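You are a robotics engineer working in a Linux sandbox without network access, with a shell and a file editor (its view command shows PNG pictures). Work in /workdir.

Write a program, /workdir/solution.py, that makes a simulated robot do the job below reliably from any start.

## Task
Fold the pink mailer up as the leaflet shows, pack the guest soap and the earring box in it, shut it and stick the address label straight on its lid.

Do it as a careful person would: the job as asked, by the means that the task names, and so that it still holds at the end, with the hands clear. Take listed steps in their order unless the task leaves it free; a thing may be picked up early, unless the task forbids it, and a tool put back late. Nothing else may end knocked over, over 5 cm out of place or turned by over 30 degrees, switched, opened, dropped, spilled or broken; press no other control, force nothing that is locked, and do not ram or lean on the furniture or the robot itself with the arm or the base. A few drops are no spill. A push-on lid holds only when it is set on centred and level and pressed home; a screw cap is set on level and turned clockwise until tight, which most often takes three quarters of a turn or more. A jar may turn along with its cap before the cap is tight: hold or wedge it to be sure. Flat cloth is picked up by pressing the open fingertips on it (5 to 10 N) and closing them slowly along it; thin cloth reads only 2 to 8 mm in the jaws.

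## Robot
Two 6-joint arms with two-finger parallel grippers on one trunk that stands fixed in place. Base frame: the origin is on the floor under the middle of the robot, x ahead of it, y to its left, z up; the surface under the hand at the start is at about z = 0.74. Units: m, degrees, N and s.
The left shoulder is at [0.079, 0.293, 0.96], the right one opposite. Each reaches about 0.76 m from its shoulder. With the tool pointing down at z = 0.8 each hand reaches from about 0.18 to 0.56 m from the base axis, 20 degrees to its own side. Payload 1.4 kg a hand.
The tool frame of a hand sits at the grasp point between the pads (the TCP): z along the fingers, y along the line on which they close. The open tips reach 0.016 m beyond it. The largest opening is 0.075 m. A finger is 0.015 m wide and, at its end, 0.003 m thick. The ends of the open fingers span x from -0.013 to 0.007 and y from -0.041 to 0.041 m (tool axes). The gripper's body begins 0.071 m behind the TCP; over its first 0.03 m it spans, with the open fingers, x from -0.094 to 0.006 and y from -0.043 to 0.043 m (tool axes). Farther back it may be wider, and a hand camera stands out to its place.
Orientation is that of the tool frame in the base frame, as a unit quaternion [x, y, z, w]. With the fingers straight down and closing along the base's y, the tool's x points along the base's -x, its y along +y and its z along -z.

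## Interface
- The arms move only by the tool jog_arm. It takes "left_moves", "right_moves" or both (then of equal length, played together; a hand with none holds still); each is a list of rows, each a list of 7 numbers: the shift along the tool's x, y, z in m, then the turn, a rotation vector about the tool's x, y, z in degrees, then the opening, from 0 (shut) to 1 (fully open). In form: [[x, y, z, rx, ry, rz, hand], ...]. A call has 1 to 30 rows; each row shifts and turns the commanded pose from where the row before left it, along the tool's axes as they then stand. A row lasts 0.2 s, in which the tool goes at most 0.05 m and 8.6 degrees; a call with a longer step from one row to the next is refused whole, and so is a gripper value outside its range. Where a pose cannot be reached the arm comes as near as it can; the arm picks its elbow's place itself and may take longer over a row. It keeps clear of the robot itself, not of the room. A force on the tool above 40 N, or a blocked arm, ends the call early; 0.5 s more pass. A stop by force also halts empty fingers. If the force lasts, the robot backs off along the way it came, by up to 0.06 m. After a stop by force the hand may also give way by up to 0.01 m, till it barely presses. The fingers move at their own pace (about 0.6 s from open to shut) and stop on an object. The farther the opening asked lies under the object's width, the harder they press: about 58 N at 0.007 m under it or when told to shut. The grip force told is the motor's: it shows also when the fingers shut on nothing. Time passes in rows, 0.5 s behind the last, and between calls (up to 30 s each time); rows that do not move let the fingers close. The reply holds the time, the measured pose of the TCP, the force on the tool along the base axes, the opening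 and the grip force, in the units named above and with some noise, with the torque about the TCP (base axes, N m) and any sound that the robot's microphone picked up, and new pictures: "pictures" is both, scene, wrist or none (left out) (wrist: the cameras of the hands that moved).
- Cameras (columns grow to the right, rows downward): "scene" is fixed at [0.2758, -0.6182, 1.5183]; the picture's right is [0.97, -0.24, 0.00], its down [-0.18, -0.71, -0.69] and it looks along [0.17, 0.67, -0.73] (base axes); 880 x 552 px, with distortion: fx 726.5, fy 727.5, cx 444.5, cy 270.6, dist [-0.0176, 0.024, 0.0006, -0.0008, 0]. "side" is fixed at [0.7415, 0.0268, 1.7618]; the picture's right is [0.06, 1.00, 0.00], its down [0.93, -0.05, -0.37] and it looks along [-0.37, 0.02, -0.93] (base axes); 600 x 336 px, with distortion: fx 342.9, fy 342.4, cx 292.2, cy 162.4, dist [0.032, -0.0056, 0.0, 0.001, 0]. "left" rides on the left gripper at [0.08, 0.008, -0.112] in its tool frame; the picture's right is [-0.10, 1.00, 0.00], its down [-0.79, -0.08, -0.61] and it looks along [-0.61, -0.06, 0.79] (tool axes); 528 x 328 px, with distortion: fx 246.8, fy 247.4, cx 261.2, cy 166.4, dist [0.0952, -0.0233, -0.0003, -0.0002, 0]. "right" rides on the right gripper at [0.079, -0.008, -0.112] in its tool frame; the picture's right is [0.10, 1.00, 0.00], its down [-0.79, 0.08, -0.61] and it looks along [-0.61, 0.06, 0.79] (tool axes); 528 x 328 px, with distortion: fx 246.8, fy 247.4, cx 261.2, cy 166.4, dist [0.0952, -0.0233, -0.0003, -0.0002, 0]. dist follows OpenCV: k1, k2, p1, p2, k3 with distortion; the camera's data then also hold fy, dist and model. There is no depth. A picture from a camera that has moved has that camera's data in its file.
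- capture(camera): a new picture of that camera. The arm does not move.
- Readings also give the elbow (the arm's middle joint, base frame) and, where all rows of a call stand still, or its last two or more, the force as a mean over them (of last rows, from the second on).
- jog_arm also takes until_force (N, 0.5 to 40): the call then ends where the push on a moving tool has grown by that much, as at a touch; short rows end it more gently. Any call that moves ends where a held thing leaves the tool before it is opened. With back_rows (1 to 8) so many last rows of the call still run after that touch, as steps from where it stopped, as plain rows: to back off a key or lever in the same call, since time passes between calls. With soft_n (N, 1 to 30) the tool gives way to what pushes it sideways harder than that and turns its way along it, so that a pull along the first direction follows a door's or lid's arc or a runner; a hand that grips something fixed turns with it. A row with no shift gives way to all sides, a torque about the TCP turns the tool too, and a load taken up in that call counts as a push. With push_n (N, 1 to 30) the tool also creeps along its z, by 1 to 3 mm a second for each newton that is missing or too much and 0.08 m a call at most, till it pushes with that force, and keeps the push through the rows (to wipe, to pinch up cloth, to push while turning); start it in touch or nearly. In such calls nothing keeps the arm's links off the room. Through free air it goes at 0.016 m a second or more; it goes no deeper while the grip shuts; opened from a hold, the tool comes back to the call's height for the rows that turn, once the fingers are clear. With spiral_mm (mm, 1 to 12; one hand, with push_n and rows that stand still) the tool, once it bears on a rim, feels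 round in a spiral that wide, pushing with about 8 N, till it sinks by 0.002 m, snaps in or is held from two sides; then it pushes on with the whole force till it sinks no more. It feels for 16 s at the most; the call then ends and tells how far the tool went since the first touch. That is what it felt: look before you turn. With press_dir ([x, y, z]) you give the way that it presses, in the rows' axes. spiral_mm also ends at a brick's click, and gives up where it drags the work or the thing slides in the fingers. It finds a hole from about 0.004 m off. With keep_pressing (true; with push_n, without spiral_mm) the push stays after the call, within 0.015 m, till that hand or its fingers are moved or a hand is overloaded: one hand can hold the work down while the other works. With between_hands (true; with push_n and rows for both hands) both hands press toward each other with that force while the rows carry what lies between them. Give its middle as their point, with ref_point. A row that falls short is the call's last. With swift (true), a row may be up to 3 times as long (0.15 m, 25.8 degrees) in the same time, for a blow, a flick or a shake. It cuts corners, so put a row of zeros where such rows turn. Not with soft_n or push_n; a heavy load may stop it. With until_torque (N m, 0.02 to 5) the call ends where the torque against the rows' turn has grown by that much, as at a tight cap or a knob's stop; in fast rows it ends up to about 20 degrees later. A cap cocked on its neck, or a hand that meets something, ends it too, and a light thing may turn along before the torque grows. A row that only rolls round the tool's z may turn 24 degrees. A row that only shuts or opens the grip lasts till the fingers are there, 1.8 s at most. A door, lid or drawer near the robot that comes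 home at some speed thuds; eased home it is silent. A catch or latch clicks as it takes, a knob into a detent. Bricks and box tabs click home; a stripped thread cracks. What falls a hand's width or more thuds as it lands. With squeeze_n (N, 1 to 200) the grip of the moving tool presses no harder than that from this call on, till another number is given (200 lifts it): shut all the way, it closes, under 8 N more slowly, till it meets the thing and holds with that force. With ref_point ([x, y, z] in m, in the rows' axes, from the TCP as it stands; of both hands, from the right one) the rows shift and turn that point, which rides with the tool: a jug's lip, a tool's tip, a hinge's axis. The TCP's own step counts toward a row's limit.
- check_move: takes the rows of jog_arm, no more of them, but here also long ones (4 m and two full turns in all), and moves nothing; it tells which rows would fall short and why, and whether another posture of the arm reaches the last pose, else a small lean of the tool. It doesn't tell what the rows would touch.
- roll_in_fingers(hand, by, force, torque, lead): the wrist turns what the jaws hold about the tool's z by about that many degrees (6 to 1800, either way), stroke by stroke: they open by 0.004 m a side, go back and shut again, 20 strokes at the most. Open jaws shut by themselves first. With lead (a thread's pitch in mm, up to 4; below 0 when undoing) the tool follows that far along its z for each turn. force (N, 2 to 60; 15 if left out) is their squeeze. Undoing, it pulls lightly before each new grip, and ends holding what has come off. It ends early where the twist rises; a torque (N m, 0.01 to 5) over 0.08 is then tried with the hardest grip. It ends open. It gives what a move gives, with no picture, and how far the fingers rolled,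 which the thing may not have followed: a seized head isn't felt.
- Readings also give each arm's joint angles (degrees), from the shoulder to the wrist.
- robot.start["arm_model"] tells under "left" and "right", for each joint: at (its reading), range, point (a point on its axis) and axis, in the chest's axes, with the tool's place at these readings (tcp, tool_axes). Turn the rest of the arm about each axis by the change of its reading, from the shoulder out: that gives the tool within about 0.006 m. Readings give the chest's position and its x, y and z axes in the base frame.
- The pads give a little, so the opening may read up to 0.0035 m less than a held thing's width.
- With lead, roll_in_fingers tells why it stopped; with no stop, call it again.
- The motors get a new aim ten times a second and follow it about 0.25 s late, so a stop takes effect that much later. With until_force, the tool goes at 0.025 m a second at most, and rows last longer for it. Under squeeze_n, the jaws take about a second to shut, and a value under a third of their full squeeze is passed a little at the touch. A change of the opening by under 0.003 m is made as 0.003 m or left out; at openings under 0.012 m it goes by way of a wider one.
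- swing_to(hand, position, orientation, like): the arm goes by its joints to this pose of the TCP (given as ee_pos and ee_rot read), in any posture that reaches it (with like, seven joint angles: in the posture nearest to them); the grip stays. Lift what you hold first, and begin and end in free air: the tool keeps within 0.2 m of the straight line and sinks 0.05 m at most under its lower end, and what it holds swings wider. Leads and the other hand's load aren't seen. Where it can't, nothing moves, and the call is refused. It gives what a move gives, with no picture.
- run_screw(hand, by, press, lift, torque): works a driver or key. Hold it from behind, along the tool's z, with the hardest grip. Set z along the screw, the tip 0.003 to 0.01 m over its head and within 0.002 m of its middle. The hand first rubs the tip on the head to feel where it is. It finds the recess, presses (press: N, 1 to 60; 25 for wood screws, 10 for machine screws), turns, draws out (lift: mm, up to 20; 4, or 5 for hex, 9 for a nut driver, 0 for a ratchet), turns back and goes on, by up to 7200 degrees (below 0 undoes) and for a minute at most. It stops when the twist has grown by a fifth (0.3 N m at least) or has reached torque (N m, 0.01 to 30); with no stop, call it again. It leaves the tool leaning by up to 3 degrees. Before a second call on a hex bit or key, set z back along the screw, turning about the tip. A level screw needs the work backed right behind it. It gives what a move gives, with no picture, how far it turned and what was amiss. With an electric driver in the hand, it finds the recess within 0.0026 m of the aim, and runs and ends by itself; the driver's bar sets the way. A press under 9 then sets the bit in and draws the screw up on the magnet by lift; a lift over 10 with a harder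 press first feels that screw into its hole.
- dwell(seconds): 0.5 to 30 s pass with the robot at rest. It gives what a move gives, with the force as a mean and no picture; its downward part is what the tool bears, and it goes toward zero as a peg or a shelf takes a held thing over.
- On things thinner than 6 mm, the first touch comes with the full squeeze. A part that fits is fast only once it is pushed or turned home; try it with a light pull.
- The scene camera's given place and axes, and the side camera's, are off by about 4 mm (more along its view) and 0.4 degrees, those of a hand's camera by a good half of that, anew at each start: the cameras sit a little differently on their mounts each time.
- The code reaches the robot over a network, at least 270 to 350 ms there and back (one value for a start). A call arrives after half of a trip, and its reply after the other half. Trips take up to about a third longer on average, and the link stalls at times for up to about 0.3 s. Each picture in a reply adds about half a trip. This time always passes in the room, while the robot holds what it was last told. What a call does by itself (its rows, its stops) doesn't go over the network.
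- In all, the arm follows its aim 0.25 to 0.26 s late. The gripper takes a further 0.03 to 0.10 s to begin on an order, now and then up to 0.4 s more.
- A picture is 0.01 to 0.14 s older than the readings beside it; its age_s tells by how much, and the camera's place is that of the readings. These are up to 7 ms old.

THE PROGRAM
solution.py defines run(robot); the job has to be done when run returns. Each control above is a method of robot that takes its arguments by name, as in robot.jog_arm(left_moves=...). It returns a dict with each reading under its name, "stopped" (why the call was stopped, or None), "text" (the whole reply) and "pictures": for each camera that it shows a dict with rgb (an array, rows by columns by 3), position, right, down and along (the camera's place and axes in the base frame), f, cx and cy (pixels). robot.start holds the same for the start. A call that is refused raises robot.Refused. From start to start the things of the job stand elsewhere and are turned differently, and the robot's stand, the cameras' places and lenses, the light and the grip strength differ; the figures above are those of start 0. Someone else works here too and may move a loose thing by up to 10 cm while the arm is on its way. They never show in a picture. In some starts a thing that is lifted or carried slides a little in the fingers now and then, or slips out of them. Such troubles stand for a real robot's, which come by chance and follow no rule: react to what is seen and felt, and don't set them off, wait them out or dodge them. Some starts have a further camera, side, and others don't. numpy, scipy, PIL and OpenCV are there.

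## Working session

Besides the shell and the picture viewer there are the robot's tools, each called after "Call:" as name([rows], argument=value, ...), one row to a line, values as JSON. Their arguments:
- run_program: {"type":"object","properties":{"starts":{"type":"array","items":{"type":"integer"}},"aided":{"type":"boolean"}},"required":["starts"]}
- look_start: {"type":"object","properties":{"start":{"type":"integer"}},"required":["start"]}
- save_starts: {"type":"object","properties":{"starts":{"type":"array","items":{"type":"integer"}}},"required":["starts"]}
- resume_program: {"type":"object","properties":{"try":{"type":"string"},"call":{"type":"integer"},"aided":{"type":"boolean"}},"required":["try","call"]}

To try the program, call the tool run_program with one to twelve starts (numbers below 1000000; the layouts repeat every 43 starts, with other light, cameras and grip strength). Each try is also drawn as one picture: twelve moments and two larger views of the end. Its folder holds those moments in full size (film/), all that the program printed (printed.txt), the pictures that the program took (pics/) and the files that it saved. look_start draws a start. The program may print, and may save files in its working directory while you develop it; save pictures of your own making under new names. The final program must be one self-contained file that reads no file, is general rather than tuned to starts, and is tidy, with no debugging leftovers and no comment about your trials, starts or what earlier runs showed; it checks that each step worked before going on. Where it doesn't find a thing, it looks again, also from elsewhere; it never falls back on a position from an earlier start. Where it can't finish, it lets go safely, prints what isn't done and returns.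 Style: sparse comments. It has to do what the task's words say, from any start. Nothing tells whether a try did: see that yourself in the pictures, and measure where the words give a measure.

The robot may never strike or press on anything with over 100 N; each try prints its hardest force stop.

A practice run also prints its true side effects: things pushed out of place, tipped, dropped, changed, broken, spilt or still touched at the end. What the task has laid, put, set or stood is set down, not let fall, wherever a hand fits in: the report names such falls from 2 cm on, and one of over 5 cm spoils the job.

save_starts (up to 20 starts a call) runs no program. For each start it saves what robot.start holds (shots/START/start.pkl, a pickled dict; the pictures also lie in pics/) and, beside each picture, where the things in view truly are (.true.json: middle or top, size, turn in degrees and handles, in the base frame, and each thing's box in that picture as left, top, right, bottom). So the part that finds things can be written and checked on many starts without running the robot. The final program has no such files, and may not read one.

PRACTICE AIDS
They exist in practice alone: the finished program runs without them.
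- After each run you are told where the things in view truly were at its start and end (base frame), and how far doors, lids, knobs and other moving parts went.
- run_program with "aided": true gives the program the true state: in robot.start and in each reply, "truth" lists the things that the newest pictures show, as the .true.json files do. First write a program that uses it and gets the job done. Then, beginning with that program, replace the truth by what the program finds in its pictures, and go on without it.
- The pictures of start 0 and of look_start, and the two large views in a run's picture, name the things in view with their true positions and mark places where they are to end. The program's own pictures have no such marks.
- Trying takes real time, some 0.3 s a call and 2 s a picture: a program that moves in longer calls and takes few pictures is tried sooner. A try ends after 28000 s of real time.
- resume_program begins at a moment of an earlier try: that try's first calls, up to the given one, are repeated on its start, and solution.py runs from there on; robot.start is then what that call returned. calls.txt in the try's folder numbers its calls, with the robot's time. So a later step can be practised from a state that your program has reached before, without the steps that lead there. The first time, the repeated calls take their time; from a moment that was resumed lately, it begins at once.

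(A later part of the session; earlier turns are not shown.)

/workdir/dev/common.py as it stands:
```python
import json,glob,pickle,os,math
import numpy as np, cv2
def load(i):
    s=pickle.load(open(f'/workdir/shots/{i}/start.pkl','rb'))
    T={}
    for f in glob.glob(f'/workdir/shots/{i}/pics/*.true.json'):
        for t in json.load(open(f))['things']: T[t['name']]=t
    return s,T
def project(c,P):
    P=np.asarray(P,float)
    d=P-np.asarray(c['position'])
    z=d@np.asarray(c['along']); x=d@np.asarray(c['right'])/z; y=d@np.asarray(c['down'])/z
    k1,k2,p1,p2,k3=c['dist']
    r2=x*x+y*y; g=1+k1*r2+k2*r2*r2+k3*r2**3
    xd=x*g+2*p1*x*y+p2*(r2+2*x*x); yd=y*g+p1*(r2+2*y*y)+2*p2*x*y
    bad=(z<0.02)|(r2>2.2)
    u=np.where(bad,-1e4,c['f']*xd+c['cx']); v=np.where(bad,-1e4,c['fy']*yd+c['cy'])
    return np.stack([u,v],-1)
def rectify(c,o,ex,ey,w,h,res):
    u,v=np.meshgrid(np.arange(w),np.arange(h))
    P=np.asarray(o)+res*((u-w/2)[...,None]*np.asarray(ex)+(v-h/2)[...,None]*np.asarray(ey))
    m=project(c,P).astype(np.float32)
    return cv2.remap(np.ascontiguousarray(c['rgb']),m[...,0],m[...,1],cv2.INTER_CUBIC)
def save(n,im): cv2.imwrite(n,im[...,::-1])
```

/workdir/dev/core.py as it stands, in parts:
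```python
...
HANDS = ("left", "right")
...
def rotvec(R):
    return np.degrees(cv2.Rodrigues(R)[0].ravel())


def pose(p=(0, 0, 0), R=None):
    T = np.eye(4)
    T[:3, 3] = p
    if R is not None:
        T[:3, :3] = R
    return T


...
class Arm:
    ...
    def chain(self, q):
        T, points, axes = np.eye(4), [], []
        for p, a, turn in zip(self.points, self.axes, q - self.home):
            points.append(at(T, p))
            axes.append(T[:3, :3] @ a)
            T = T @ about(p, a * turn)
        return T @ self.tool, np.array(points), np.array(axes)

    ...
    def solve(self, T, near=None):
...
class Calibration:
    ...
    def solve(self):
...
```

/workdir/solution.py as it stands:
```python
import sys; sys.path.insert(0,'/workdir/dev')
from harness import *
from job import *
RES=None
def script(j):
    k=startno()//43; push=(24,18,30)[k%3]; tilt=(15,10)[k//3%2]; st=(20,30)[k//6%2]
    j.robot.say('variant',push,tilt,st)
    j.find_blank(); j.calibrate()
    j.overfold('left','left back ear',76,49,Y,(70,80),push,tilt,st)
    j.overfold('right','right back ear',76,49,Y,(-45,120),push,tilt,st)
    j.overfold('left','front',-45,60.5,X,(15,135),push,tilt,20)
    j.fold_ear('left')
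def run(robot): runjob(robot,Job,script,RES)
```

```bash
cd /workdir
cat > dev/stiff.py <<'E'
import sys; sys.path.insert(0,'/workdir/dev')
from harness import *
D=[]
for run in sorted(glob.glob('/workdir/runs/018*')):
    L=pickle.load(open(run+'/log.pkl','rb')); S=pickle.load(open(run+'/states.pkl','rb')); print(run[-12:],end=' ')
    for e in L[1:]:
        st=pickle.loads(S[e['n']])
        for h in HANDS:
            arm=st['arms'][h]; q=np.array(e[h+'_joint angles'])[Arm.JOINTS]; T,P,ax=arm.chain(q)
            rd=pose(1000*np.array(e[h+'_ee_pos']),Rotation.from_quat(e[h+'_ee_rot']).as_matrix())
            if e['n'] in (12,20,28) and h+'_moves' in e['kw']: print(e['n'],(rd[:3,3]-st['aim'][h][:3,3]).round(0),end=' ')
            F=np.array(e[h+'_contact_force']); Mo=np.array(e[h+'_moment']); tau=np.cross(ax,T[:3,3]-P)/1000@F+ax@Mo
            J=np.c_[np.radians(np.cross(ax,T[:3,3]-P)),ax].T
            dq=np.linalg.solve(J,np.r_[rd[:3,3]-st['aim'][h][:3,3],rotvec(rd[:3,:3]@st['aim'][h][:3,:3].T)])
            if (e['n']<=10 and h=='left') or e['n']<=5: D.append((e['n'],*dq,*tau))
    print()
D=np.array(D); np.set_printoptions(precision=2)
for j in range(6):
    x=np.radians(D[:,1+j]); y=D[:,7+j]; k=x@y/(x@x); print(j,'k',round(k,1),'resid',np.std(y-k*x).round(2),'tau sd',y.std().round(2),'free dq',D[D[:,0]<5,1+j].mean().round(2),D[D[:,0]<5,1+j].std().round(2))
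E
python dev/stiff.py; for s in 63 149 235; do grep -v "^  sight" runs/018_start$s/log.txt | sed -n '1p;6,15p;23,28p' | cut -c1-190; done
```

```text
018_start106 12 [-7. 38.  7.] 20 [-7. -0. -5.] 28 [-1. -6.  9.] 
018_start149 12 [-6. 37.  8.] 20 [-0.  0. -6.] 28 [-12.  31.  -8.] 
018_start192 12 [-7. 39.  8.] 20 [-6. -3. -7.] 28 [-3. 18. 10.] 
/018_start20 12 [-12.  35.   6.] 20 [ 0.  2. -7.] 28 [10. 12. 11.] 
018_start235 12 [-8. 36.  7.] 20 [-2. -0. -5.] 28 [-11.  31.  -5.] 
/018_start63 12 [-7. 35.  8.] 20 [-3. -4. -7.] 28 [-9. 16.  4.] 
0 k 269.8 resid 0.84 tau sd 1.86 free dq 0.05 0.18
1 k 37.1 resid 0.78 tau sd 0.77 free dq -0.05 0.32
2 k 68.7 resid 1.12 tau sd 1.25 free dq -0.18 0.4
3 k 23.8 resid 0.74 tau sd 0.98 free dq 0.55 0.34
4 k 12.3 resid 0.19 tau sd 0.74 free dq 0.19 0.59
5 k 9.2 resid 0.12 tau sd 0.28 free dq 0.41 0.72
variant 18 15 20
  cal [-0.7  0.8 -0.7  2.4 -0.1 -2. ] [-1.  -3.1  1.2 -0.2  0.1  0.2] [ 0.4 -1.3  1.6 -2.6 -1.6 -1.8] [-0.7  1.3  0.  -0.3  0.  -0. ] [ 4.6  4.2  4.8  1.9 11.1  8.2  6.2  0.8] [436.2  49.4 7
5 18s overfold:76 l[-131.7   74.9   75.9] F[0 0 2] w36.0 r[71.7 81.7  9.8] F[ 0 -1  3] w0.0 M(4,2,-0) 
6 20s press:578 r[68.3 81.5  5.9] F[ 6 -8 24] w0.0 M(2,5,-0) 
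7 21s overfold:79 l[-131.8   74.2   15.1] F[ 1 -1  3] w36.0 M(2,5,-0) 
8 24s overfold:83 l[-127.9   73.     6.6] F[1 3 4] w36.0 M(3,0,-2)  STOP row 7 (left hand): the force on the tool changed by as much as w
9 28s overfold:90 l[-103.5   72.2   34.8] F[-11  -5   8] w36.8 M(2,2,-2) LBE=41
10 31s overfold:91 l[-101.2   68.1    5.2] F[-20  -5  10] w37.2 M(15,3,1) LBE=5
11 32s overfold:92 l[-106.5   68.5    4.9] F[-3  0  5] w37.2 M(16,4,1) LBE=4 STOP row 3 (left hand): the force on the tool changed by as much as w
12 35s overfold:93 l[-143.6   71.8   81.7] F[ 1  0 -3] w36.0 M(15,4,1) LBE=17
13 40s overfold:76 l[-108.9  108.7    5.7] F[0 0 3] w0.0 r[128.8  76.3  66.4] F[ 0 -1  1] w36.0 M(12,0,0) LBE=17
21 61s overfold:76 l[ -81.9 -107.9   62.7] F[ 0  0 -1] w36.0 r[ 18.  122.7  22. ] F[ 6 -6 20] w0.0 M(3,-5,2) RBE=1
22 63s press:578 r[ 10.2 128.    7.5] F[ 6 -8 19] w0.0 M(-9,11,3) RBE=1
23 64s overfold:79 l[ -98.5 -108.8    4.9] F[ 0 -1  2] w36.0 M(-9,11,3) RBE=1
24 66s overfold:83 l[ -91.9 -108.8    4.7] F[-3 -3  1] w36.0 M(2,5,-1) RBE=1 STOP row 2 (left hand): the force on the tool changed by as much as w
25 71s overfold:90 l[-76.5 -41.1  57. ] F[-3 -3  1] w36.0 M(1,6,-1) RBE=1
26 73s overfold:91 l[-90.9  -4.8  28.1] F[-3 -3  1] w36.0 M(1,6,-1) LBE=16 RBE=1
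variant 24 10 20
  cal [-1.2  0.5 -0.3  2.5  0.  -2.1] [-1.1 -0.6  3.7  0.   0.1  0. ] [ 0.7 -1.   1.3 -2.5 -1.6 -1.9] [ 1.4 -2.9  1.7 -0.2  0.  -0.1] [ 4.1  3.   4.  10.6  3.9  9.7  4.2  1.1] [434.8  53.1 7
5 17s overfold:76 l[-131.2   73.    74.5] F[ 0 -1  2] w36.0 r[71.7 80.4  9. ] F[0 0 2] w0.0 M(7,3,-1) 
6 19s press:578 r[68.  80.   5.1] F[ 7 -7 23] w0.0 M(7,5,-1) 
7 21s overfold:79 l[-128.5   75.    13. ] F[0 1 2] w36.0 M(6,5,-1) 
8 23s overfold:83 l[-128.1   73.7    5.2] F[1 3 5] w36.0 M(7,1,-2)  STOP row 6 (left hand): the force on the tool changed by as much as w
9 28s overfold:90 l[-102.4   73.2   34.7] F[-12  -5   7] w36.8 M(7,2,-1) LBE=43
10 30s overfold:91 l[-102.4   69.4    8.6] F[-17  -1   5] w37.1 M(17,3,1) LBE=10
11 31s overfold:92 l[-106.4   69.2    8.1] F[-2 -1  5] w36.8 M(20,3,1) LBE=10 STOP row 3 (left hand): the force on the tool changed by as much as w
12 34s overfold:93 l[-145.5   73.3   81.1] F[ 0  0 -2] w36.0 M(20,3,1) LBE=20
13 39s overfold:76 l[-109.5  106.7    5.5] F[ 0 -1  2] w0.0 r[128.9  76.3  64. ] F[0 0 2] w36.0 M(18,1,1) LBE=15
21 59s overfold:76 l[ -83.6 -107.3   60.8] F[0 0 2] w36.0 r[ 23.9 131.6  87.9] F[1 0 1] w0.0 M(-3,-8,1)  !! right hand out of reac: row 13 (row 13: the arm can't take that pose from this pos
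22 61s press:578 r[ 23.8 128.6  55.5] F[ 3 -7  1] w0.0 M(-3,-8,1) 
23 63s overfold:79 l[-106. -113.    3.] F[ 1 -1 10] w36.0 M(-3,-8,1) 
24 64s overfold:83 l[-105.9 -113.4    3.2] F[ 1 -1  6] w36.0 M(-3,-8,1)  STOP row 3 (left hand): the force on the tool changed by as much as w
25 69s overfold:90 l[-94.8 -42.3  43.6] F[-3 -3  1] w36.0 M(-1,2,-1) LBE=9
26 72s overfold:91 l[-108.3   -8.4   15.5] F[-1 -1  2] w36.0 M(-1,2,-1) LBE=9
variant 30 10 20
  cal [-1.   0.3 -0.2  2.4 -0.  -2.1] [ 1.4 -1.   0.8 -0.1  0.2  0.1] [ 0.8 -1.   1.4 -2.5 -1.6 -1.9] [ 0.4 -1.   1.9 -0.1  0.  -0. ] [ 5.   2.9  2.9  8.1  4.5 11.   2.6  1.1] [434.6  52.3 7
5 18s overfold:76 l[-131.3   74.5   74.5] F[ 1 -1  2] w36.0 r[71.1 78.5  8.8] F[-1 -1  2] w0.0 M(7,4,-0) 
6 20s press:578 r[67.3 79.4  5.2] F[ 7 -7 22] w0.0 M(4,6,-0) 
7 21s overfold:79 l[-130.7   74.8   12.9] F[0 1 1] w36.0 M(4,6,-0) 
8 23s overfold:83 l[-127.2   72.6    5.9] F[2 2 4] w36.0 M(6,2,-2)  STOP row 6 (left hand): the force on the tool changed by as much as w
9 28s overfold:90 l[-100.7   72.3   36.3] F[-11  -4   8] w36.6 M(6,2,-2) LBE=45
10 30s overfold:91 l[-104.1   69.4    9.2] F[-18  -3   5] w37.2 M(13,3,0) LBE=11
11 32s overfold:92 l[-104.    68.5    8.3] F[-2  0  6] w37.2 M(21,4,1) LBE=9 STOP row 4 (left hand): the force on the tool changed by as much as w
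12 35s overfold:93 l[-144.5   70.9   80.3] F[ 0  0 -3] w36.0 M(21,4,1) LBE=20
13 40s overfold:76 l[-107.9  108.1    6. ] F[ 0 -2  2] w0.0 r[126.7  74.3  62.6] F[0 0 2] w36.0 M(17,1,1) LBE=20
21 62s overfold:76 l[ -82.5 -107.    62.2] F[0 0 2] w36.0 r[ 16.  128.9  10.5] F[ 4 -8  8] w0.0 M(-9,-2,-0) RBE=1
22 64s press:578 r[  9.6 135.3   7. ] F[ 6 -9 20] w0.0 M(-15,6,1) RBE=1
23 65s overfold:79 l[-104.3 -112.4    2.7] F[ 0 -3 11] w36.0 M(-15,6,1) RBE=1
24 67s overfold:83 l[-104.  -112.8    3. ] F[ 1 -1  6] w36.0 M(-16,6,1) RBE=1 STOP row 3 (left hand): the force on the tool changed by as much as w
25 72s overfold:90 l[-93.6 -40.9  43.6] F[-3 -3  1] w36.0 M(-19,13,1) RBE=1
26 74s overfold:91 l[-106.6   -7.6   14.5] F[-2 -2  2] w36.0 M(-19,13,1) LBE=20 RBE=1
```

```bash
cd /workdir && ls && wc -l dev/*.py solution.py
```

```text
dev
out
pics
runs
shots
solution.py
start0
   24 dev/common.py
  588 dev/core.py
    4 dev/dry.py
   96 dev/exp.py
   26 dev/geom.py
  104 dev/harness.py
  105 dev/job.py
   24 dev/kfit.py
   24 dev/kin.py
   74 dev/lib.py
   59 dev/outl.py
   20 dev/sheet.py
   19 dev/stiff.py
   15 dev/summ.py
   26 dev/t_fing.py
   15 dev/t_fing2.py
   35 dev/wfit.py
   13 solution.py
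 1271 total
```

```bash
cd /workdir && cat dev/core.py
```

```text
import re

import cv2
import numpy as np
from scipy.ndimage import map_coordinates
from scipy.spatial.transform import Rotation

# Lengths are in mm and angles in degrees. The mailer's frame has its origin on the table under
# the middle of the base, X to the right and Y toward the lid.
HANDS = ("left", "right")
OTHER = {"left": "right", "right": "left"}
SIDE = {"left": -1, "right": 1}
TABLE = 740.0
X, Y, Z = np.eye(3)
OPEN = 75.0
CARD = 3.0


class Trouble(Exception):
    pass


class Unreachable(Trouble):
    pass


def vec(*v):
    return np.array(v, float)


def unit(v):
    return np.asarray(v, float) / np.linalg.norm(v)


def sin(a):
    return np.sin(np.radians(a))


def cos(a):
    return np.cos(np.radians(a))


def wrap(a, period=360.0):
    return (a + period / 2) % period - period / 2


def rot(v):
    return cv2.Rodrigues(np.radians(np.asarray(v, float)))[0]


def rotvec(R):
    return np.degrees(cv2.Rodrigues(R)[0].ravel())


def pose(p=(0, 0, 0), R=None):
    T = np.eye(4)
    T[:3, 3] = p
    if R is not None:
        T[:3, :3] = R
    return T


def inv(T):
    return pose(-T[:3, :3].T @ T[:3, 3], T[:3, :3].T)


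def at(T, P):
    return np.asarray(P, float) @ T[:3, :3].T + T[:3, 3]


def about(point, v):
    R = rot(v)
    return pose(point - R @ point, R)


def nudge(x):
    return pose(x[:3], rot(x[3:]))


def offset(T):
    return np.r_[T[:3, 3], rotvec(T[:3, :3])]


def blend(A, B, s):
    R = A[:3, :3] @ rot(s * rotvec(A[:3, :3].T @ B[:3, :3]))
    return pose(A[:3, 3] + s * (B[:3, 3] - A[:3, 3]), R)


def flat_pose(x, y, yaw):
    return pose((x, y, TABLE), rot((0, 0, yaw)))


def yaw_of(T):
    return np.degrees(np.arctan2(T[1, 0], T[0, 0]))


def carried(T):
    """Turns a small shift and turn in T's frame into the same motion in T's parent frame."""
    R = T[:3, :3]
    A = np.zeros((6, 6))
    A[:3, :3] = A[3:, 3:] = R
    A[:3, 3:] = np.cross(T[:3, 3], R.T).T * np.pi / 180
    return A


# ---------------------------------------------------------------- the blank

def make_panels():
    def mirrored(half):
        return half + [(-x, y) for x, y in half[::-1] if x]

    def strip(a, b, ya, yb):
        return [(a, -ya), (b, -yb), (b, yb), (a, ya)]

    panels = {
        "base": (None, None, None, strip(-93.3, 93.3, 51.5, 51.5)),
        "front": ("base", (0, -51.5), -X, mirrored(
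            [(0, -102), (7, -105), (10, -112), (90, -112), (90, -51.5)])),
        "back": ("base", (0, 51.5), X, mirrored([(90, 51.5), (90, 112.4)])),
        "lid": ("back", (0, 112.4), X, mirrored([(82.1, 112.4), (82.1, 212.1)])),
        "tuck": ("lid", (0, 212.1), X, mirrored([(79, 212.1), (79, 250), (74, 262), (62, 267)])),
    }
    ear = [(90, 54), (135, 54), (139, 58), (139, 94), (114, 109), (90, 110)]
    wing = [(82.1, 113), (100, 118), (120, 133), (135, 158), (135, 188), (82.1, 205)]
    for hand, s in SIDE.items():
        for name, parent, x, shape in (
                ("front ear", "front", 90, [(a, -b) for a, b in ear[::-1]]),
                ("back ear", "back", 90, ear),
                ("wing", "lid", 82.1, wing),
                ("wall", "base", 93.3, strip(93.3, 154.3, 52, 52)),
                ("top", hand + " wall", 154.3, strip(154.3, 161.1, 50, 50)),
                ("inner", hand + " top", 161.1, strip(161.1, 221, 48, 46))):
            panels[f"{hand} {name}"] = (parent, (s * x, 0), -s * Y, [(s * a, b) for a, b in shape[::s]])
    return panels


PANELS = make_panels()


def panel_poses(angles):
    T = {}
    for name, (parent, point, axis, _) in PANELS.items():
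        if parent is None:
            T[name] = np.eye(4)
        else:
            T[name] = T[parent] @ about(vec(*point, CARD / 2), axis * angles.get(name, 0.0))
    return T


def panel_rim(shape, step=4.0, trim=3.0):
    P = np.c_[shape, np.full(len(shape), CARD)]
    rim = []
    for a, b in zip(P, np.roll(P, -1, 0)):
        t = unit(b - a)
        rim += [(a + t * s, t, np.cross(t, Z)) for s in np.arange(trim, np.linalg.norm(b - a) - trim + 1, step)]
    return np.array(rim)


def blank_outline():
    shapes = [np.array(panel[3], np.float32) for panel in PANELS.values()]
    rim, owner = [], []
    for name, panel in PANELS.items():
        for point in panel_rim(panel[3]):
            if all(cv2.pointPolygonTest(s, tuple((point[0] + 5 * point[2])[:2]), False) < 0 for s in shapes):
                rim.append(point)
                owner.append(name)
    return np.array(rim), np.array(owner)


OUTLINE, OWNER = blank_outline()

# Silhouette of an open finger (tool frame): its outer edge, then the far edge of its inner face.
FINGER_EDGES = ([(7, 55.3, -38), (7, 49.3, -24), (7, 43.9, -10), (7, 41.7, 4), (7, 40.5, 10)],
                [(-7.8, 37.5, 12), (-18.2, 37.5, 0), (-27, 37.5, -14), (-37.5, 37.5, -30)])
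FINGER_END = (5.4, 38.7, 16)
TIP = vec(-1, 0, 16)


# ---------------------------------------------------------------- pictures

class View:
    def __init__(self, picture):
        self.rgb = np.ascontiguousarray(picture["rgb"])
        axes = np.stack([picture["right"], picture["down"], picture["along"]], 1)
        self.T = pose(1000 * np.asarray(picture["position"]), Rotation.from_matrix(axes).as_matrix())
        self.focal = vec(picture["f"], picture.get("fy", picture["f"]))
        self.centre = vec(picture["cx"], picture["cy"])
        self.dist = list(picture.get("dist", [0.0] * 5))
        self.log = np.log(cv2.GaussianBlur(self.rgb.astype(np.float32), (0, 0), 0.7) + 12)
        self.light = self.log.mean(2)
        self.pink = self.log[..., 2] - self.log[..., 1]
        self.dark = np.percentile(self.light, 80) - 0.65

    def pixels(self, P):
        """Projects points given in the camera's frame."""
        z = np.maximum(P[..., 2], 1e-3)
        x, y = P[..., 0] / z, P[..., 1] / z
        k1, k2, p1, p2, k3 = self.dist
        r2 = np.minimum(x * x + y * y, 2.2)
        g = 1 + r2 * (k1 + r2 * (k2 + r2 * k3))
        u = np.stack([x * g + 2 * p1 * x * y + p2 * (r2 + 2 * x * x),
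                      y * g + 2 * p2 * x * y + p1 * (r2 + 2 * y * y)], -1)
        return np.clip(u * self.focal + self.centre, -1e4, 1e4)

    def project(self, P):
        return self.pixels(at(inv(self.T), P))

    def sample(self, image, u):
        return map_coordinates(image, [u[..., 1], u[..., 0]], order=1, cval=np.nan)

    def from_above(self, image, grid):
        u = self.project(grid).astype(np.float32)
        return cv2.remap(image, u[..., 0], u[..., 1], cv2.INTER_LINEAR, borderValue=(np.nan,) * 4)

    def edges(self, T, rim, reach, fingers=False):
        """Seeks the edge across each rim point (place, tangent, outward). T leads to the camera's frame."""
        Q = at(T, rim[:, 0])
        u = self.pixels(Q)
        n = (self.pixels(at(T, rim[:, 0] + rim[:, 1])) - u)[:, ::-1] * (1, -1)
        n *= np.sign(((self.pixels(at(T, rim[:, 0] + rim[:, 2])) - u) * n).sum(1))[:, None]
        n /= np.linalg.norm(n, axis=1)[:, None] + 1e-9
        s = np.arange(-reach - 2, reach + 2.01, 0.5)
        line = u[:, None] + n[:, None] * s[:, None]
        light = self.sample(self.light, line)
        if fingers:
            level = np.exp(light)
            drop = (level[:, 8:] - level[:, :-8]) / 250 * (light[:, :-8] < self.dark)
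        else:
            pink = self.sample(self.pink, line)
            drop = (pink[:, :-8] - pink[:, 8:]) * (np.minimum(light[:, :-8], light[:, 8:]) > self.dark)
        drop = np.nan_to_num(drop)
        peak = drop.max(1)
        near = abs(np.arange(drop.shape[1]) - drop.argmax(1)[:, None]) < 7
        w = np.clip(drop - 0.6 * peak[:, None], 0, None) * near
        miss = w @ s[4:-4] / (w.sum(1) + 1e-9)
        slope = np.stack([((self.pixels(at(nudge(e * 0.05), Q)) - u) * n).sum(1) / 0.05 for e in np.eye(6)], 1)
        return miss, slope, (peak > 0.17) & (abs(miss) < reach - 0.6)

    def fit(self, T, rim, reaches, spread, fingers=False):
        """Refines T. Returns it, its information matrix in the camera's frame and the points that agree."""
        prior = np.diag(1 / np.asarray(spread, float) ** 2) if np.ndim(spread) == 1 else spread
        T0 = T
        for reach in reaches:
            miss, slope, found = self.edges(T, rim, reach, fingers)
            gone = offset(T @ inv(T0))
            x = np.zeros(6)
            for _ in range(6):
                w = found / (1 + ((miss - slope @ x) / max(reach / 5, 0.5)) ** 2) / max(reach / 4, 1) ** 2
                info = slope.T @ (slope * w[:, None])
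                x = np.linalg.solve(info + prior, slope.T @ (w * miss) - prior @ gone)
            T = nudge(x) @ T
        return T, info, found & (abs(miss - slope @ x) < 1.2)


def finger_rim():
    rim = []
    for edge, outward in zip(FINGER_EDGES, (Y, -Y)):
        edge = np.array(edge, float)
        for a, b in zip(edge[:-1], edge[1:]):
            rim += [(a + s * (b - a), unit(b - a), outward) for s in (0.2, 0.5, 0.8)]
    rim = np.array(rim + [(FINGER_END, Y, Z)] * 3)
    return np.concatenate([rim, rim * (1, -1, 1)])


FINGERS = finger_rim()


# ---------------------------------------------------------------- arms

class Arm:
    JOINTS = [0, 1, 3, 4, 5, 6]

    def __init__(self, model, chest):
        pick = lambda key: np.array(model[key], float)[self.JOINTS]
        self.home, self.limits = pick("at"), pick("range")
        self.points = at(chest, 1000 * pick("point"))
        self.axes = np.array([chest[:3, :3] @ unit(a) for a in pick("axis")])
        axes = Rotation.from_matrix(np.array(model["tool_axes"]).T).as_matrix()
        self.tool = chest @ pose(1000 * np.array(model["tcp"]), axes)
        self.error = np.zeros(6)
        self.mount = np.eye(4)

    def chain(self, q):
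        T, points, axes = np.eye(4), [], []
        for p, a, turn in zip(self.points, self.axes, q - self.home):
            points.append(at(T, p))
            axes.append(T[:3, :3] @ a)
            T = T @ about(p, a * turn)
        return T @ self.tool, np.array(points), np.array(axes)

    def forward(self, q):
        return self.chain(q)[0]

    def guess(self, T):
        wrist = at(T, (-43, 0, -167))[:2] - self.points[0, :2]
        heading = np.degrees(np.arctan2(wrist[1], wrist[0]))
        roll = wrap(np.degrees(np.arctan2(-T[1, 0], -T[0, 0])) - heading)
        sense = np.sign(self.axes[0, 2])
        return vec(sense * heading, 35, 80, 50, 90, -sense * np.clip(roll, -110, 110))

    def solve(self, T, near=None):
        for q in ([] if near is None else [near]) + [self.guess(T)]:
            for _ in range(30):
                C, points, axes = self.chain(q)
                e = np.r_[T[:3, 3] - C[:3, 3], 3 * rotvec(T[:3, :3] @ C[:3, :3].T)]
                if e @ e < 0.003:
                    return q
                J = np.c_[np.radians(np.cross(axes, C[:3, 3] - points)), 3 * axes].T
                dq = np.linalg.solve(J.T @ J + 0.002 * np.eye(6), J.T @ e)
                q = np.clip(q + dq * min(1, 25 / abs(dq).max()), self.limits[:, 0] - 6, self.limits[:, 1] + 6)
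        raise Unreachable("a pose is out of reach")

    def joints_for(self, T, near=None, margin=0.5):
        """The joint readings at which the tool truly is at T."""
        q = self.solve(T, near) - self.error
        if (q < self.limits[:, 0] + margin).any() or (q > self.limits[:, 1] - margin).any():
            raise Unreachable("a pose lies beyond a joint's range")
        return q

    def truly(self, q, reading):
        return self.forward(q + self.error) @ inv(self.forward(q)) @ reading


class Calibration:
    """Finds each arm's joint errors and camera seat from its pictures of the blank and of its own fingers."""

    def __init__(self, arms):
        self.arms = arms
        self.seat = {h: (np.diag([1 / 2.3 ** 2] * 3 + [1 / 0.3 ** 2] * 3), np.zeros(6)) for h in HANDS}
        self.sights, self.places, self.priors = [], [], []

    def new_place(self, M, spread):
        self.places.append(M)
        self.priors.append((M, 1 / np.asarray(spread, float) ** 2))

    def add_fingers(self, hand, view, reading):
        T0 = inv(view.T) @ reading
        T, info, good = view.fit(T0, FINGERS, (9, 5, 3), [2.3] * 3 + [0.3] * 3, fingers=True)
        if good.sum() > 20:
            H, b = self.seat[hand]
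            self.seat[hand] = (H + info / 8, b + info / 8 @ offset(T0 @ inv(T)))

    def add(self, hand, q, given, T, info):
        floor = carried(pose((0, 0, 130)))
        floor = floor @ np.diag([0.6 ** 2] * 3 + [0.2 ** 2] * 3) @ floor.T
        weight = np.linalg.inv(np.linalg.inv(info / 6 + 1e-6 * np.eye(6)) + floor)
        self.sights.append((hand, q, given, T, weight, len(self.places) - 1))

    def solve(self):
        size = 25 + 3 * len(self.places)
        for turn_no in range(4):
            H, b = np.zeros((size, size)), np.zeros(size)
            for k, hand in enumerate(HANDS):
                arm, (seat, pull) = self.arms[hand], self.seat[hand]
                joints, mount = slice(12 * k, 12 * k + 6), slice(12 * k + 6, 12 * k + 12)
                H[joints, joints] = np.diag(1 / vec(1, 2, 2.5, 3, 3, 3) ** 2)
                b[joints] = -H[joints, joints] @ arm.error
                H[mount, mount] = seat
                b[mount] = pull - seat @ offset(arm.mount)
            H[24, 24] = 1 / 1.5 ** 2
            b[24] = (TABLE - self.places[0][2, 3]) * H[24, 24]
            for i, (M, (M0, weight)) in enumerate(zip(self.places, self.priors)):
                place = slice(25 + 3 * i, 28 + 3 * i)
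                H[place, place] = np.diag(weight)
                b[place] = weight * offset(inv(M) @ M0)[[0, 1, 5]]
            self.misfit = []
            for hand, q, given, T, weight, i in self.sights:
                arm, k = self.arms[hand], HANDS.index(hand)
                C = arm.truly(q, given) @ arm.mount
                _, points, axes = arm.chain(q + arm.error)
                local = carried(inv(C))
                J = np.zeros((6, size))
                J[:, 12 * k:12 * k + 6] = local @ np.c_[np.radians(np.cross(points, axes)), axes].T
                J[:, 12 * k + 6:12 * k + 12] = np.eye(6)
                J[:, [25 + 3 * i, 26 + 3 * i, 27 + 3 * i, 24]] = -carried(inv(C) @ self.places[i])[:, [0, 1, 5, 2]]
                e = offset(inv(C) @ self.places[i] @ inv(T))
                self.misfit.append(e @ weight @ e)
                if turn_no > 1:
                    weight = weight / (1 + self.misfit[-1] / 25)
                H += J.T @ weight @ J
                b += J.T @ weight @ e
            x = np.linalg.solve(H, b)
            for k, hand in enumerate(HANDS):
                self.arms[hand].error = self.arms[hand].error + x[12 * k:12 * k + 6]
                self.arms[hand].mount = self.arms[hand].mount @ nudge(x[12 * k + 6:12 * k + 12])
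            for i, (dx, dy, turn) in enumerate(x[25:].reshape(-1, 3)):
                self.places[i] = self.places[i] @ nudge(vec(dx, dy, x[24], 0, 0, turn))
        self.covariance = np.linalg.inv(H)
        return self.places[-1]


def table_grid(centre, half, cell, height):
    x = np.arange(-half, half + cell / 2, cell)
    gx, gy = np.meshgrid(centre[0] + x, centre[1] + x)
    return np.stack([gx, gy, np.full_like(gx, TABLE + height)], -1)


def card_evidence(view, grid):
    """Per cell of the grid: +1 on pink card, -1 on anything else that is lit, 0 where hidden or unseen."""
    red = view.log[..., 0] - view.log[..., 1]
    card = (view.pink > -0.07) & (red > 0.13)
    image = np.where(view.light > view.dark, np.where(card, 1, -1), 0).astype(np.float32)
    return np.nan_to_num(view.from_above(image, grid))


def match_blank(evidence, grid, yaws):
    cell = grid[0, 1, 0] - grid[0, 0, 0]
    half = int(300 / cell)
    padded = np.pad(evidence, half).astype(np.float32)
    best = (-np.inf,)
    for yaw in yaws:
        mask = np.zeros((2 * half + 1,) * 2, np.uint8)
        R = rot((0, 0, yaw))[:2, :2]
        for panel in PANELS.values():
            corners = np.array(panel[3]) @ R.T / cell + half
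            cv2.fillPoly(mask, [np.round(16 * corners).astype(np.int32)], 1, shift=4)
        ring = cv2.dilate(mask, np.ones((int(40 / cell) | 1,) * 2, np.uint8))
        score = cv2.matchTemplate(padded, 2.0 * mask.astype(np.float32) - ring, cv2.TM_CCORR) / ring.sum()
        j, i = np.unravel_index(score.argmax(), score.shape)
        if score[j, i] > best[0]:
            best = (score[j, i], flat_pose(*grid[j, i, :2], yaw))
    return best


# ---------------------------------------------------------------- moving

def facing(point, body):
    """Tool axes with the fingers along point and the gripper's body, opposite its camera, toward body."""
    z = unit(point)
    x = unit(z * (z @ body) - body)
    return np.c_[x, np.cross(z, x), z]


def leaning(*tilts):
    """The fingers' direction: down, tilted by each (direction, angle)."""
    return unit(sum((np.asarray(d) * sin(a) / cos(a) for d, a in tilts), -Z))


def finger_tip(R, side, gap, x=-1.0):
    """The end of the inner face of the finger that lies toward side."""
    return vec(x, np.sign(R[:, 1] @ side) * gap / 2, 16)


def placed(M, p, R, tip=TIP):
    return M @ pose(np.asarray(p, float) - R @ tip, R)


class Rig:
    def __init__(self, robot):
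        self.robot = robot
        self.reply = robot.start
        axes = Rotation.from_matrix(np.array(self.reply["chest axes"]).T).as_matrix()
        chest = pose(1000 * np.array(self.reply["chest position"]), axes)
        self.arms = {h: Arm(self.reply["arm_model"][h], chest) for h in HANDS}
        self.aim = {h: self.reading(h) for h in HANDS}
        self.gap = {h: OPEN for h in HANDS}
        self.pressing = set()
        self.short = False

    def reading(self, hand):
        return pose(1000 * np.array(self.reply[hand + "_ee_pos"]),
                    Rotation.from_quat(self.reply[hand + "_ee_rot"]).as_matrix())

    def joints(self, hand):
        return np.array(self.reply[hand + "_joint angles"], float)[Arm.JOINTS]

    def width(self, hand):
        return 1000 * self.reply[hand + "_width"]

    def tool(self, hand):
        return self.arms[hand].truly(self.joints(hand), self.reading(hand))

    def command(self, hand, T):
        arm = self.arms[hand]
        return arm.forward(arm.joints_for(T, self.joints(hand)))

    def reaches(self, hand, *poses):
        try:
            return all(self.arms[hand].joints_for(T, margin=3) is not None for T in poses)
        except Unreachable:
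            return False

    def eased(self, hand, T, most=40):
        """T, with the fingers leaning away from the shoulder as far as is needed to reach it."""
        tip = at(T, TIP)
        outward = unit((tip - self.arms[hand].points[0]) * (1, 1, 0))
        for lean in range(0, most + 1, 4):
            leant = about(tip, np.cross(outward, Z) * lean) @ T
            if self.reaches(hand, leant):
                return leant
        raise Unreachable("a place is out of reach")

    def shifted(self, hand, d):
        return pose(d) @ self.aim[hand]

    def play(self, paths, gaps=None, rest=0, pictures="none", **options):
        """Runs rows of commanded poses. Returns why they were stopped, or None."""
        gaps = gaps or {}
        paths = {h: list(paths.get(h) or [self.aim[h]]) for h in HANDS if h in paths or h in gaps}
        count = max(len(p) for p in [*paths.values(), *map(np.atleast_1d, gaps.values())]) + rest
        pad = lambda items: list(items) + [items[-1]] * (count - len(items))
        paths = {h: pad(p) for h, p in paths.items()}
        gaps = {h: pad(np.atleast_1d(gaps.get(h, self.gap[h]))) for h in paths}
        self.pressing -= set(paths)
        for first in range(0, count, 30):
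            part = {h: [self.aim[h]] + p[first:first + 30] for h, p in paths.items()}
            rows = {}
            for h, p in part.items():
                steps = [offset(inv(a) @ b) / (1000, 1000, 1000, 1, 1, 1) for a, b in zip(p, p[1:])]
                rows[h + "_moves"] = [[*map(float, s), float(np.clip(g / OPEN, 0, 1))]
                                      for s, g in zip(steps, gaps[h][first:])]
            shown = pictures if first + 30 >= count else "none"
            self.reply = self.robot.jog_arm(**rows, pictures=shown, **options)
            stopped = self.reply["stopped"]
            short = [str(v) for k, v in self.reply.items() if "out of reach" in k]
            row = re.search(r"row (\d+)", stopped or "".join(short))
            row = min(int(row.group(1)), count - first, 30) if row else min(count - first, 30)
            for h, p in part.items():
                self.gap[h] = gaps[h][first + row - 1]
                self.aim[h] = p[row]
                if stopped or short:
                    a, b = p[row - 1], p[row]
                    d = b[:3, 3] - a[:3, 3]
                    s = (self.reading(h)[:3, 3] - a[:3, 3]) @ d / max(d @ d, 1e-6)
                    self.aim[h] = pose(a[:3, 3] + s * d, blend(a, b, np.clip(s, 0, 1))[:3, :3])
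            if stopped and "row's line" not in stopped:
                self.aim = {h: self.reading(h) for h in HANDS}
                self.pressing.clear()
            if stopped or short:
                return stopped or "short: " + short[0]
        return None

    def line(self, hand, commands, step=35.0, turn=8.0, start=None):
        path, last = [], self.aim[hand] if start is None else start
        for T in commands:
            d = offset(inv(last) @ T)
            n = max(1, int(np.ceil(max(np.linalg.norm(d[:3]) / step, np.linalg.norm(d[3:]) / turn) - 1e-6)))
            path += [blend(last, T, (i + 1) / n) for i in range(n)]
            last = T
        return path

    def route(self, hand, poses, step=35.0, turn=8.0, start=None):
        return self.line(hand, [self.command(hand, T) for T in poses], step, turn, start)

    def move(self, hand, poses, gap=None, step=35.0, **options):
        return self.play({hand: self.route(hand, poses, step)}, None if gap is None else {hand: gap}, **options)

    def swing(self, hand, T, start=None):
        """Rows to T on which the tool goes straight and the wrist rolls the way that its range allows."""
        arm = self.arms[hand]
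        start = self.aim[hand] if start is None else start
        a, b = arm.solve(start, self.joints(hand)), arm.joints_for(T)
        end = arm.forward(b)
        for n in range(1, 80):
            d = offset(inv(start) @ end)
            if n < max(np.linalg.norm(d[:3]) / 45, np.linalg.norm(d[3:]) / 8.3):
                continue
            path = [start] + [arm.forward(a + (b - a) * (i + 1) / n) for i in range(n)]
            for i, P in enumerate(path[1:]):
                P[2, 3] = max(P[2, 3], start[2, 3] + (end[2, 3] - start[2, 3]) * (i + 1) / n - 3)
            steps = np.array([offset(inv(p) @ q) for p, q in zip(path, path[1:])])
            if np.linalg.norm(steps[:, :3], axis=1).max() < 48 and np.linalg.norm(steps[:, 3:], axis=1).max() < 8.5:
                return path[1:]
        raise Unreachable("no way to a pose")

    def travel(self, hand, poses, height, step=30.0):
        """Rows up to a clear height, across, and down through the poses."""
        rise = height - at(self.tool(hand), TIP)[2]
        path = self.route(hand, [self.eased(hand, pose(Z * rise) @ self.tool(hand))], step) if rise > 8 else []
        above = self.eased(hand, pose(Z * max(0, height - at(poses[0], TIP)[2])) @ poses[0])
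        path += self.swing(hand, above, path[-1] if path else None)
        rest = poses[1:] if np.allclose(above, poses[0]) else poses
        return path + self.route(hand, rest, step, start=path[-1])

    def press(self, hand, force, keep=True):
        down = self.reading(hand)[:3, :3].T @ -Z
        before = self.reading(hand)[2, 3]
        stopped = self.play({hand: []}, rest=4, push_n=force, press_dir=[float(v) for v in down], keep_pressing=keep)
        self.aim[hand] = pose(Z * (self.reading(hand)[2, 3] - before)) @ self.aim[hand]
        self.pressing.add(hand)
        return stopped

    def view(self, camera):
        picture = self.reply.get("pictures", {}).get(camera)
        return View(picture if picture is not None else self.robot.capture(camera=camera)["pictures"][camera])

    def camera(self, hand, view):
        return self.arms[hand].truly(self.joints(hand), view.T) @ self.arms[hand].mount
```

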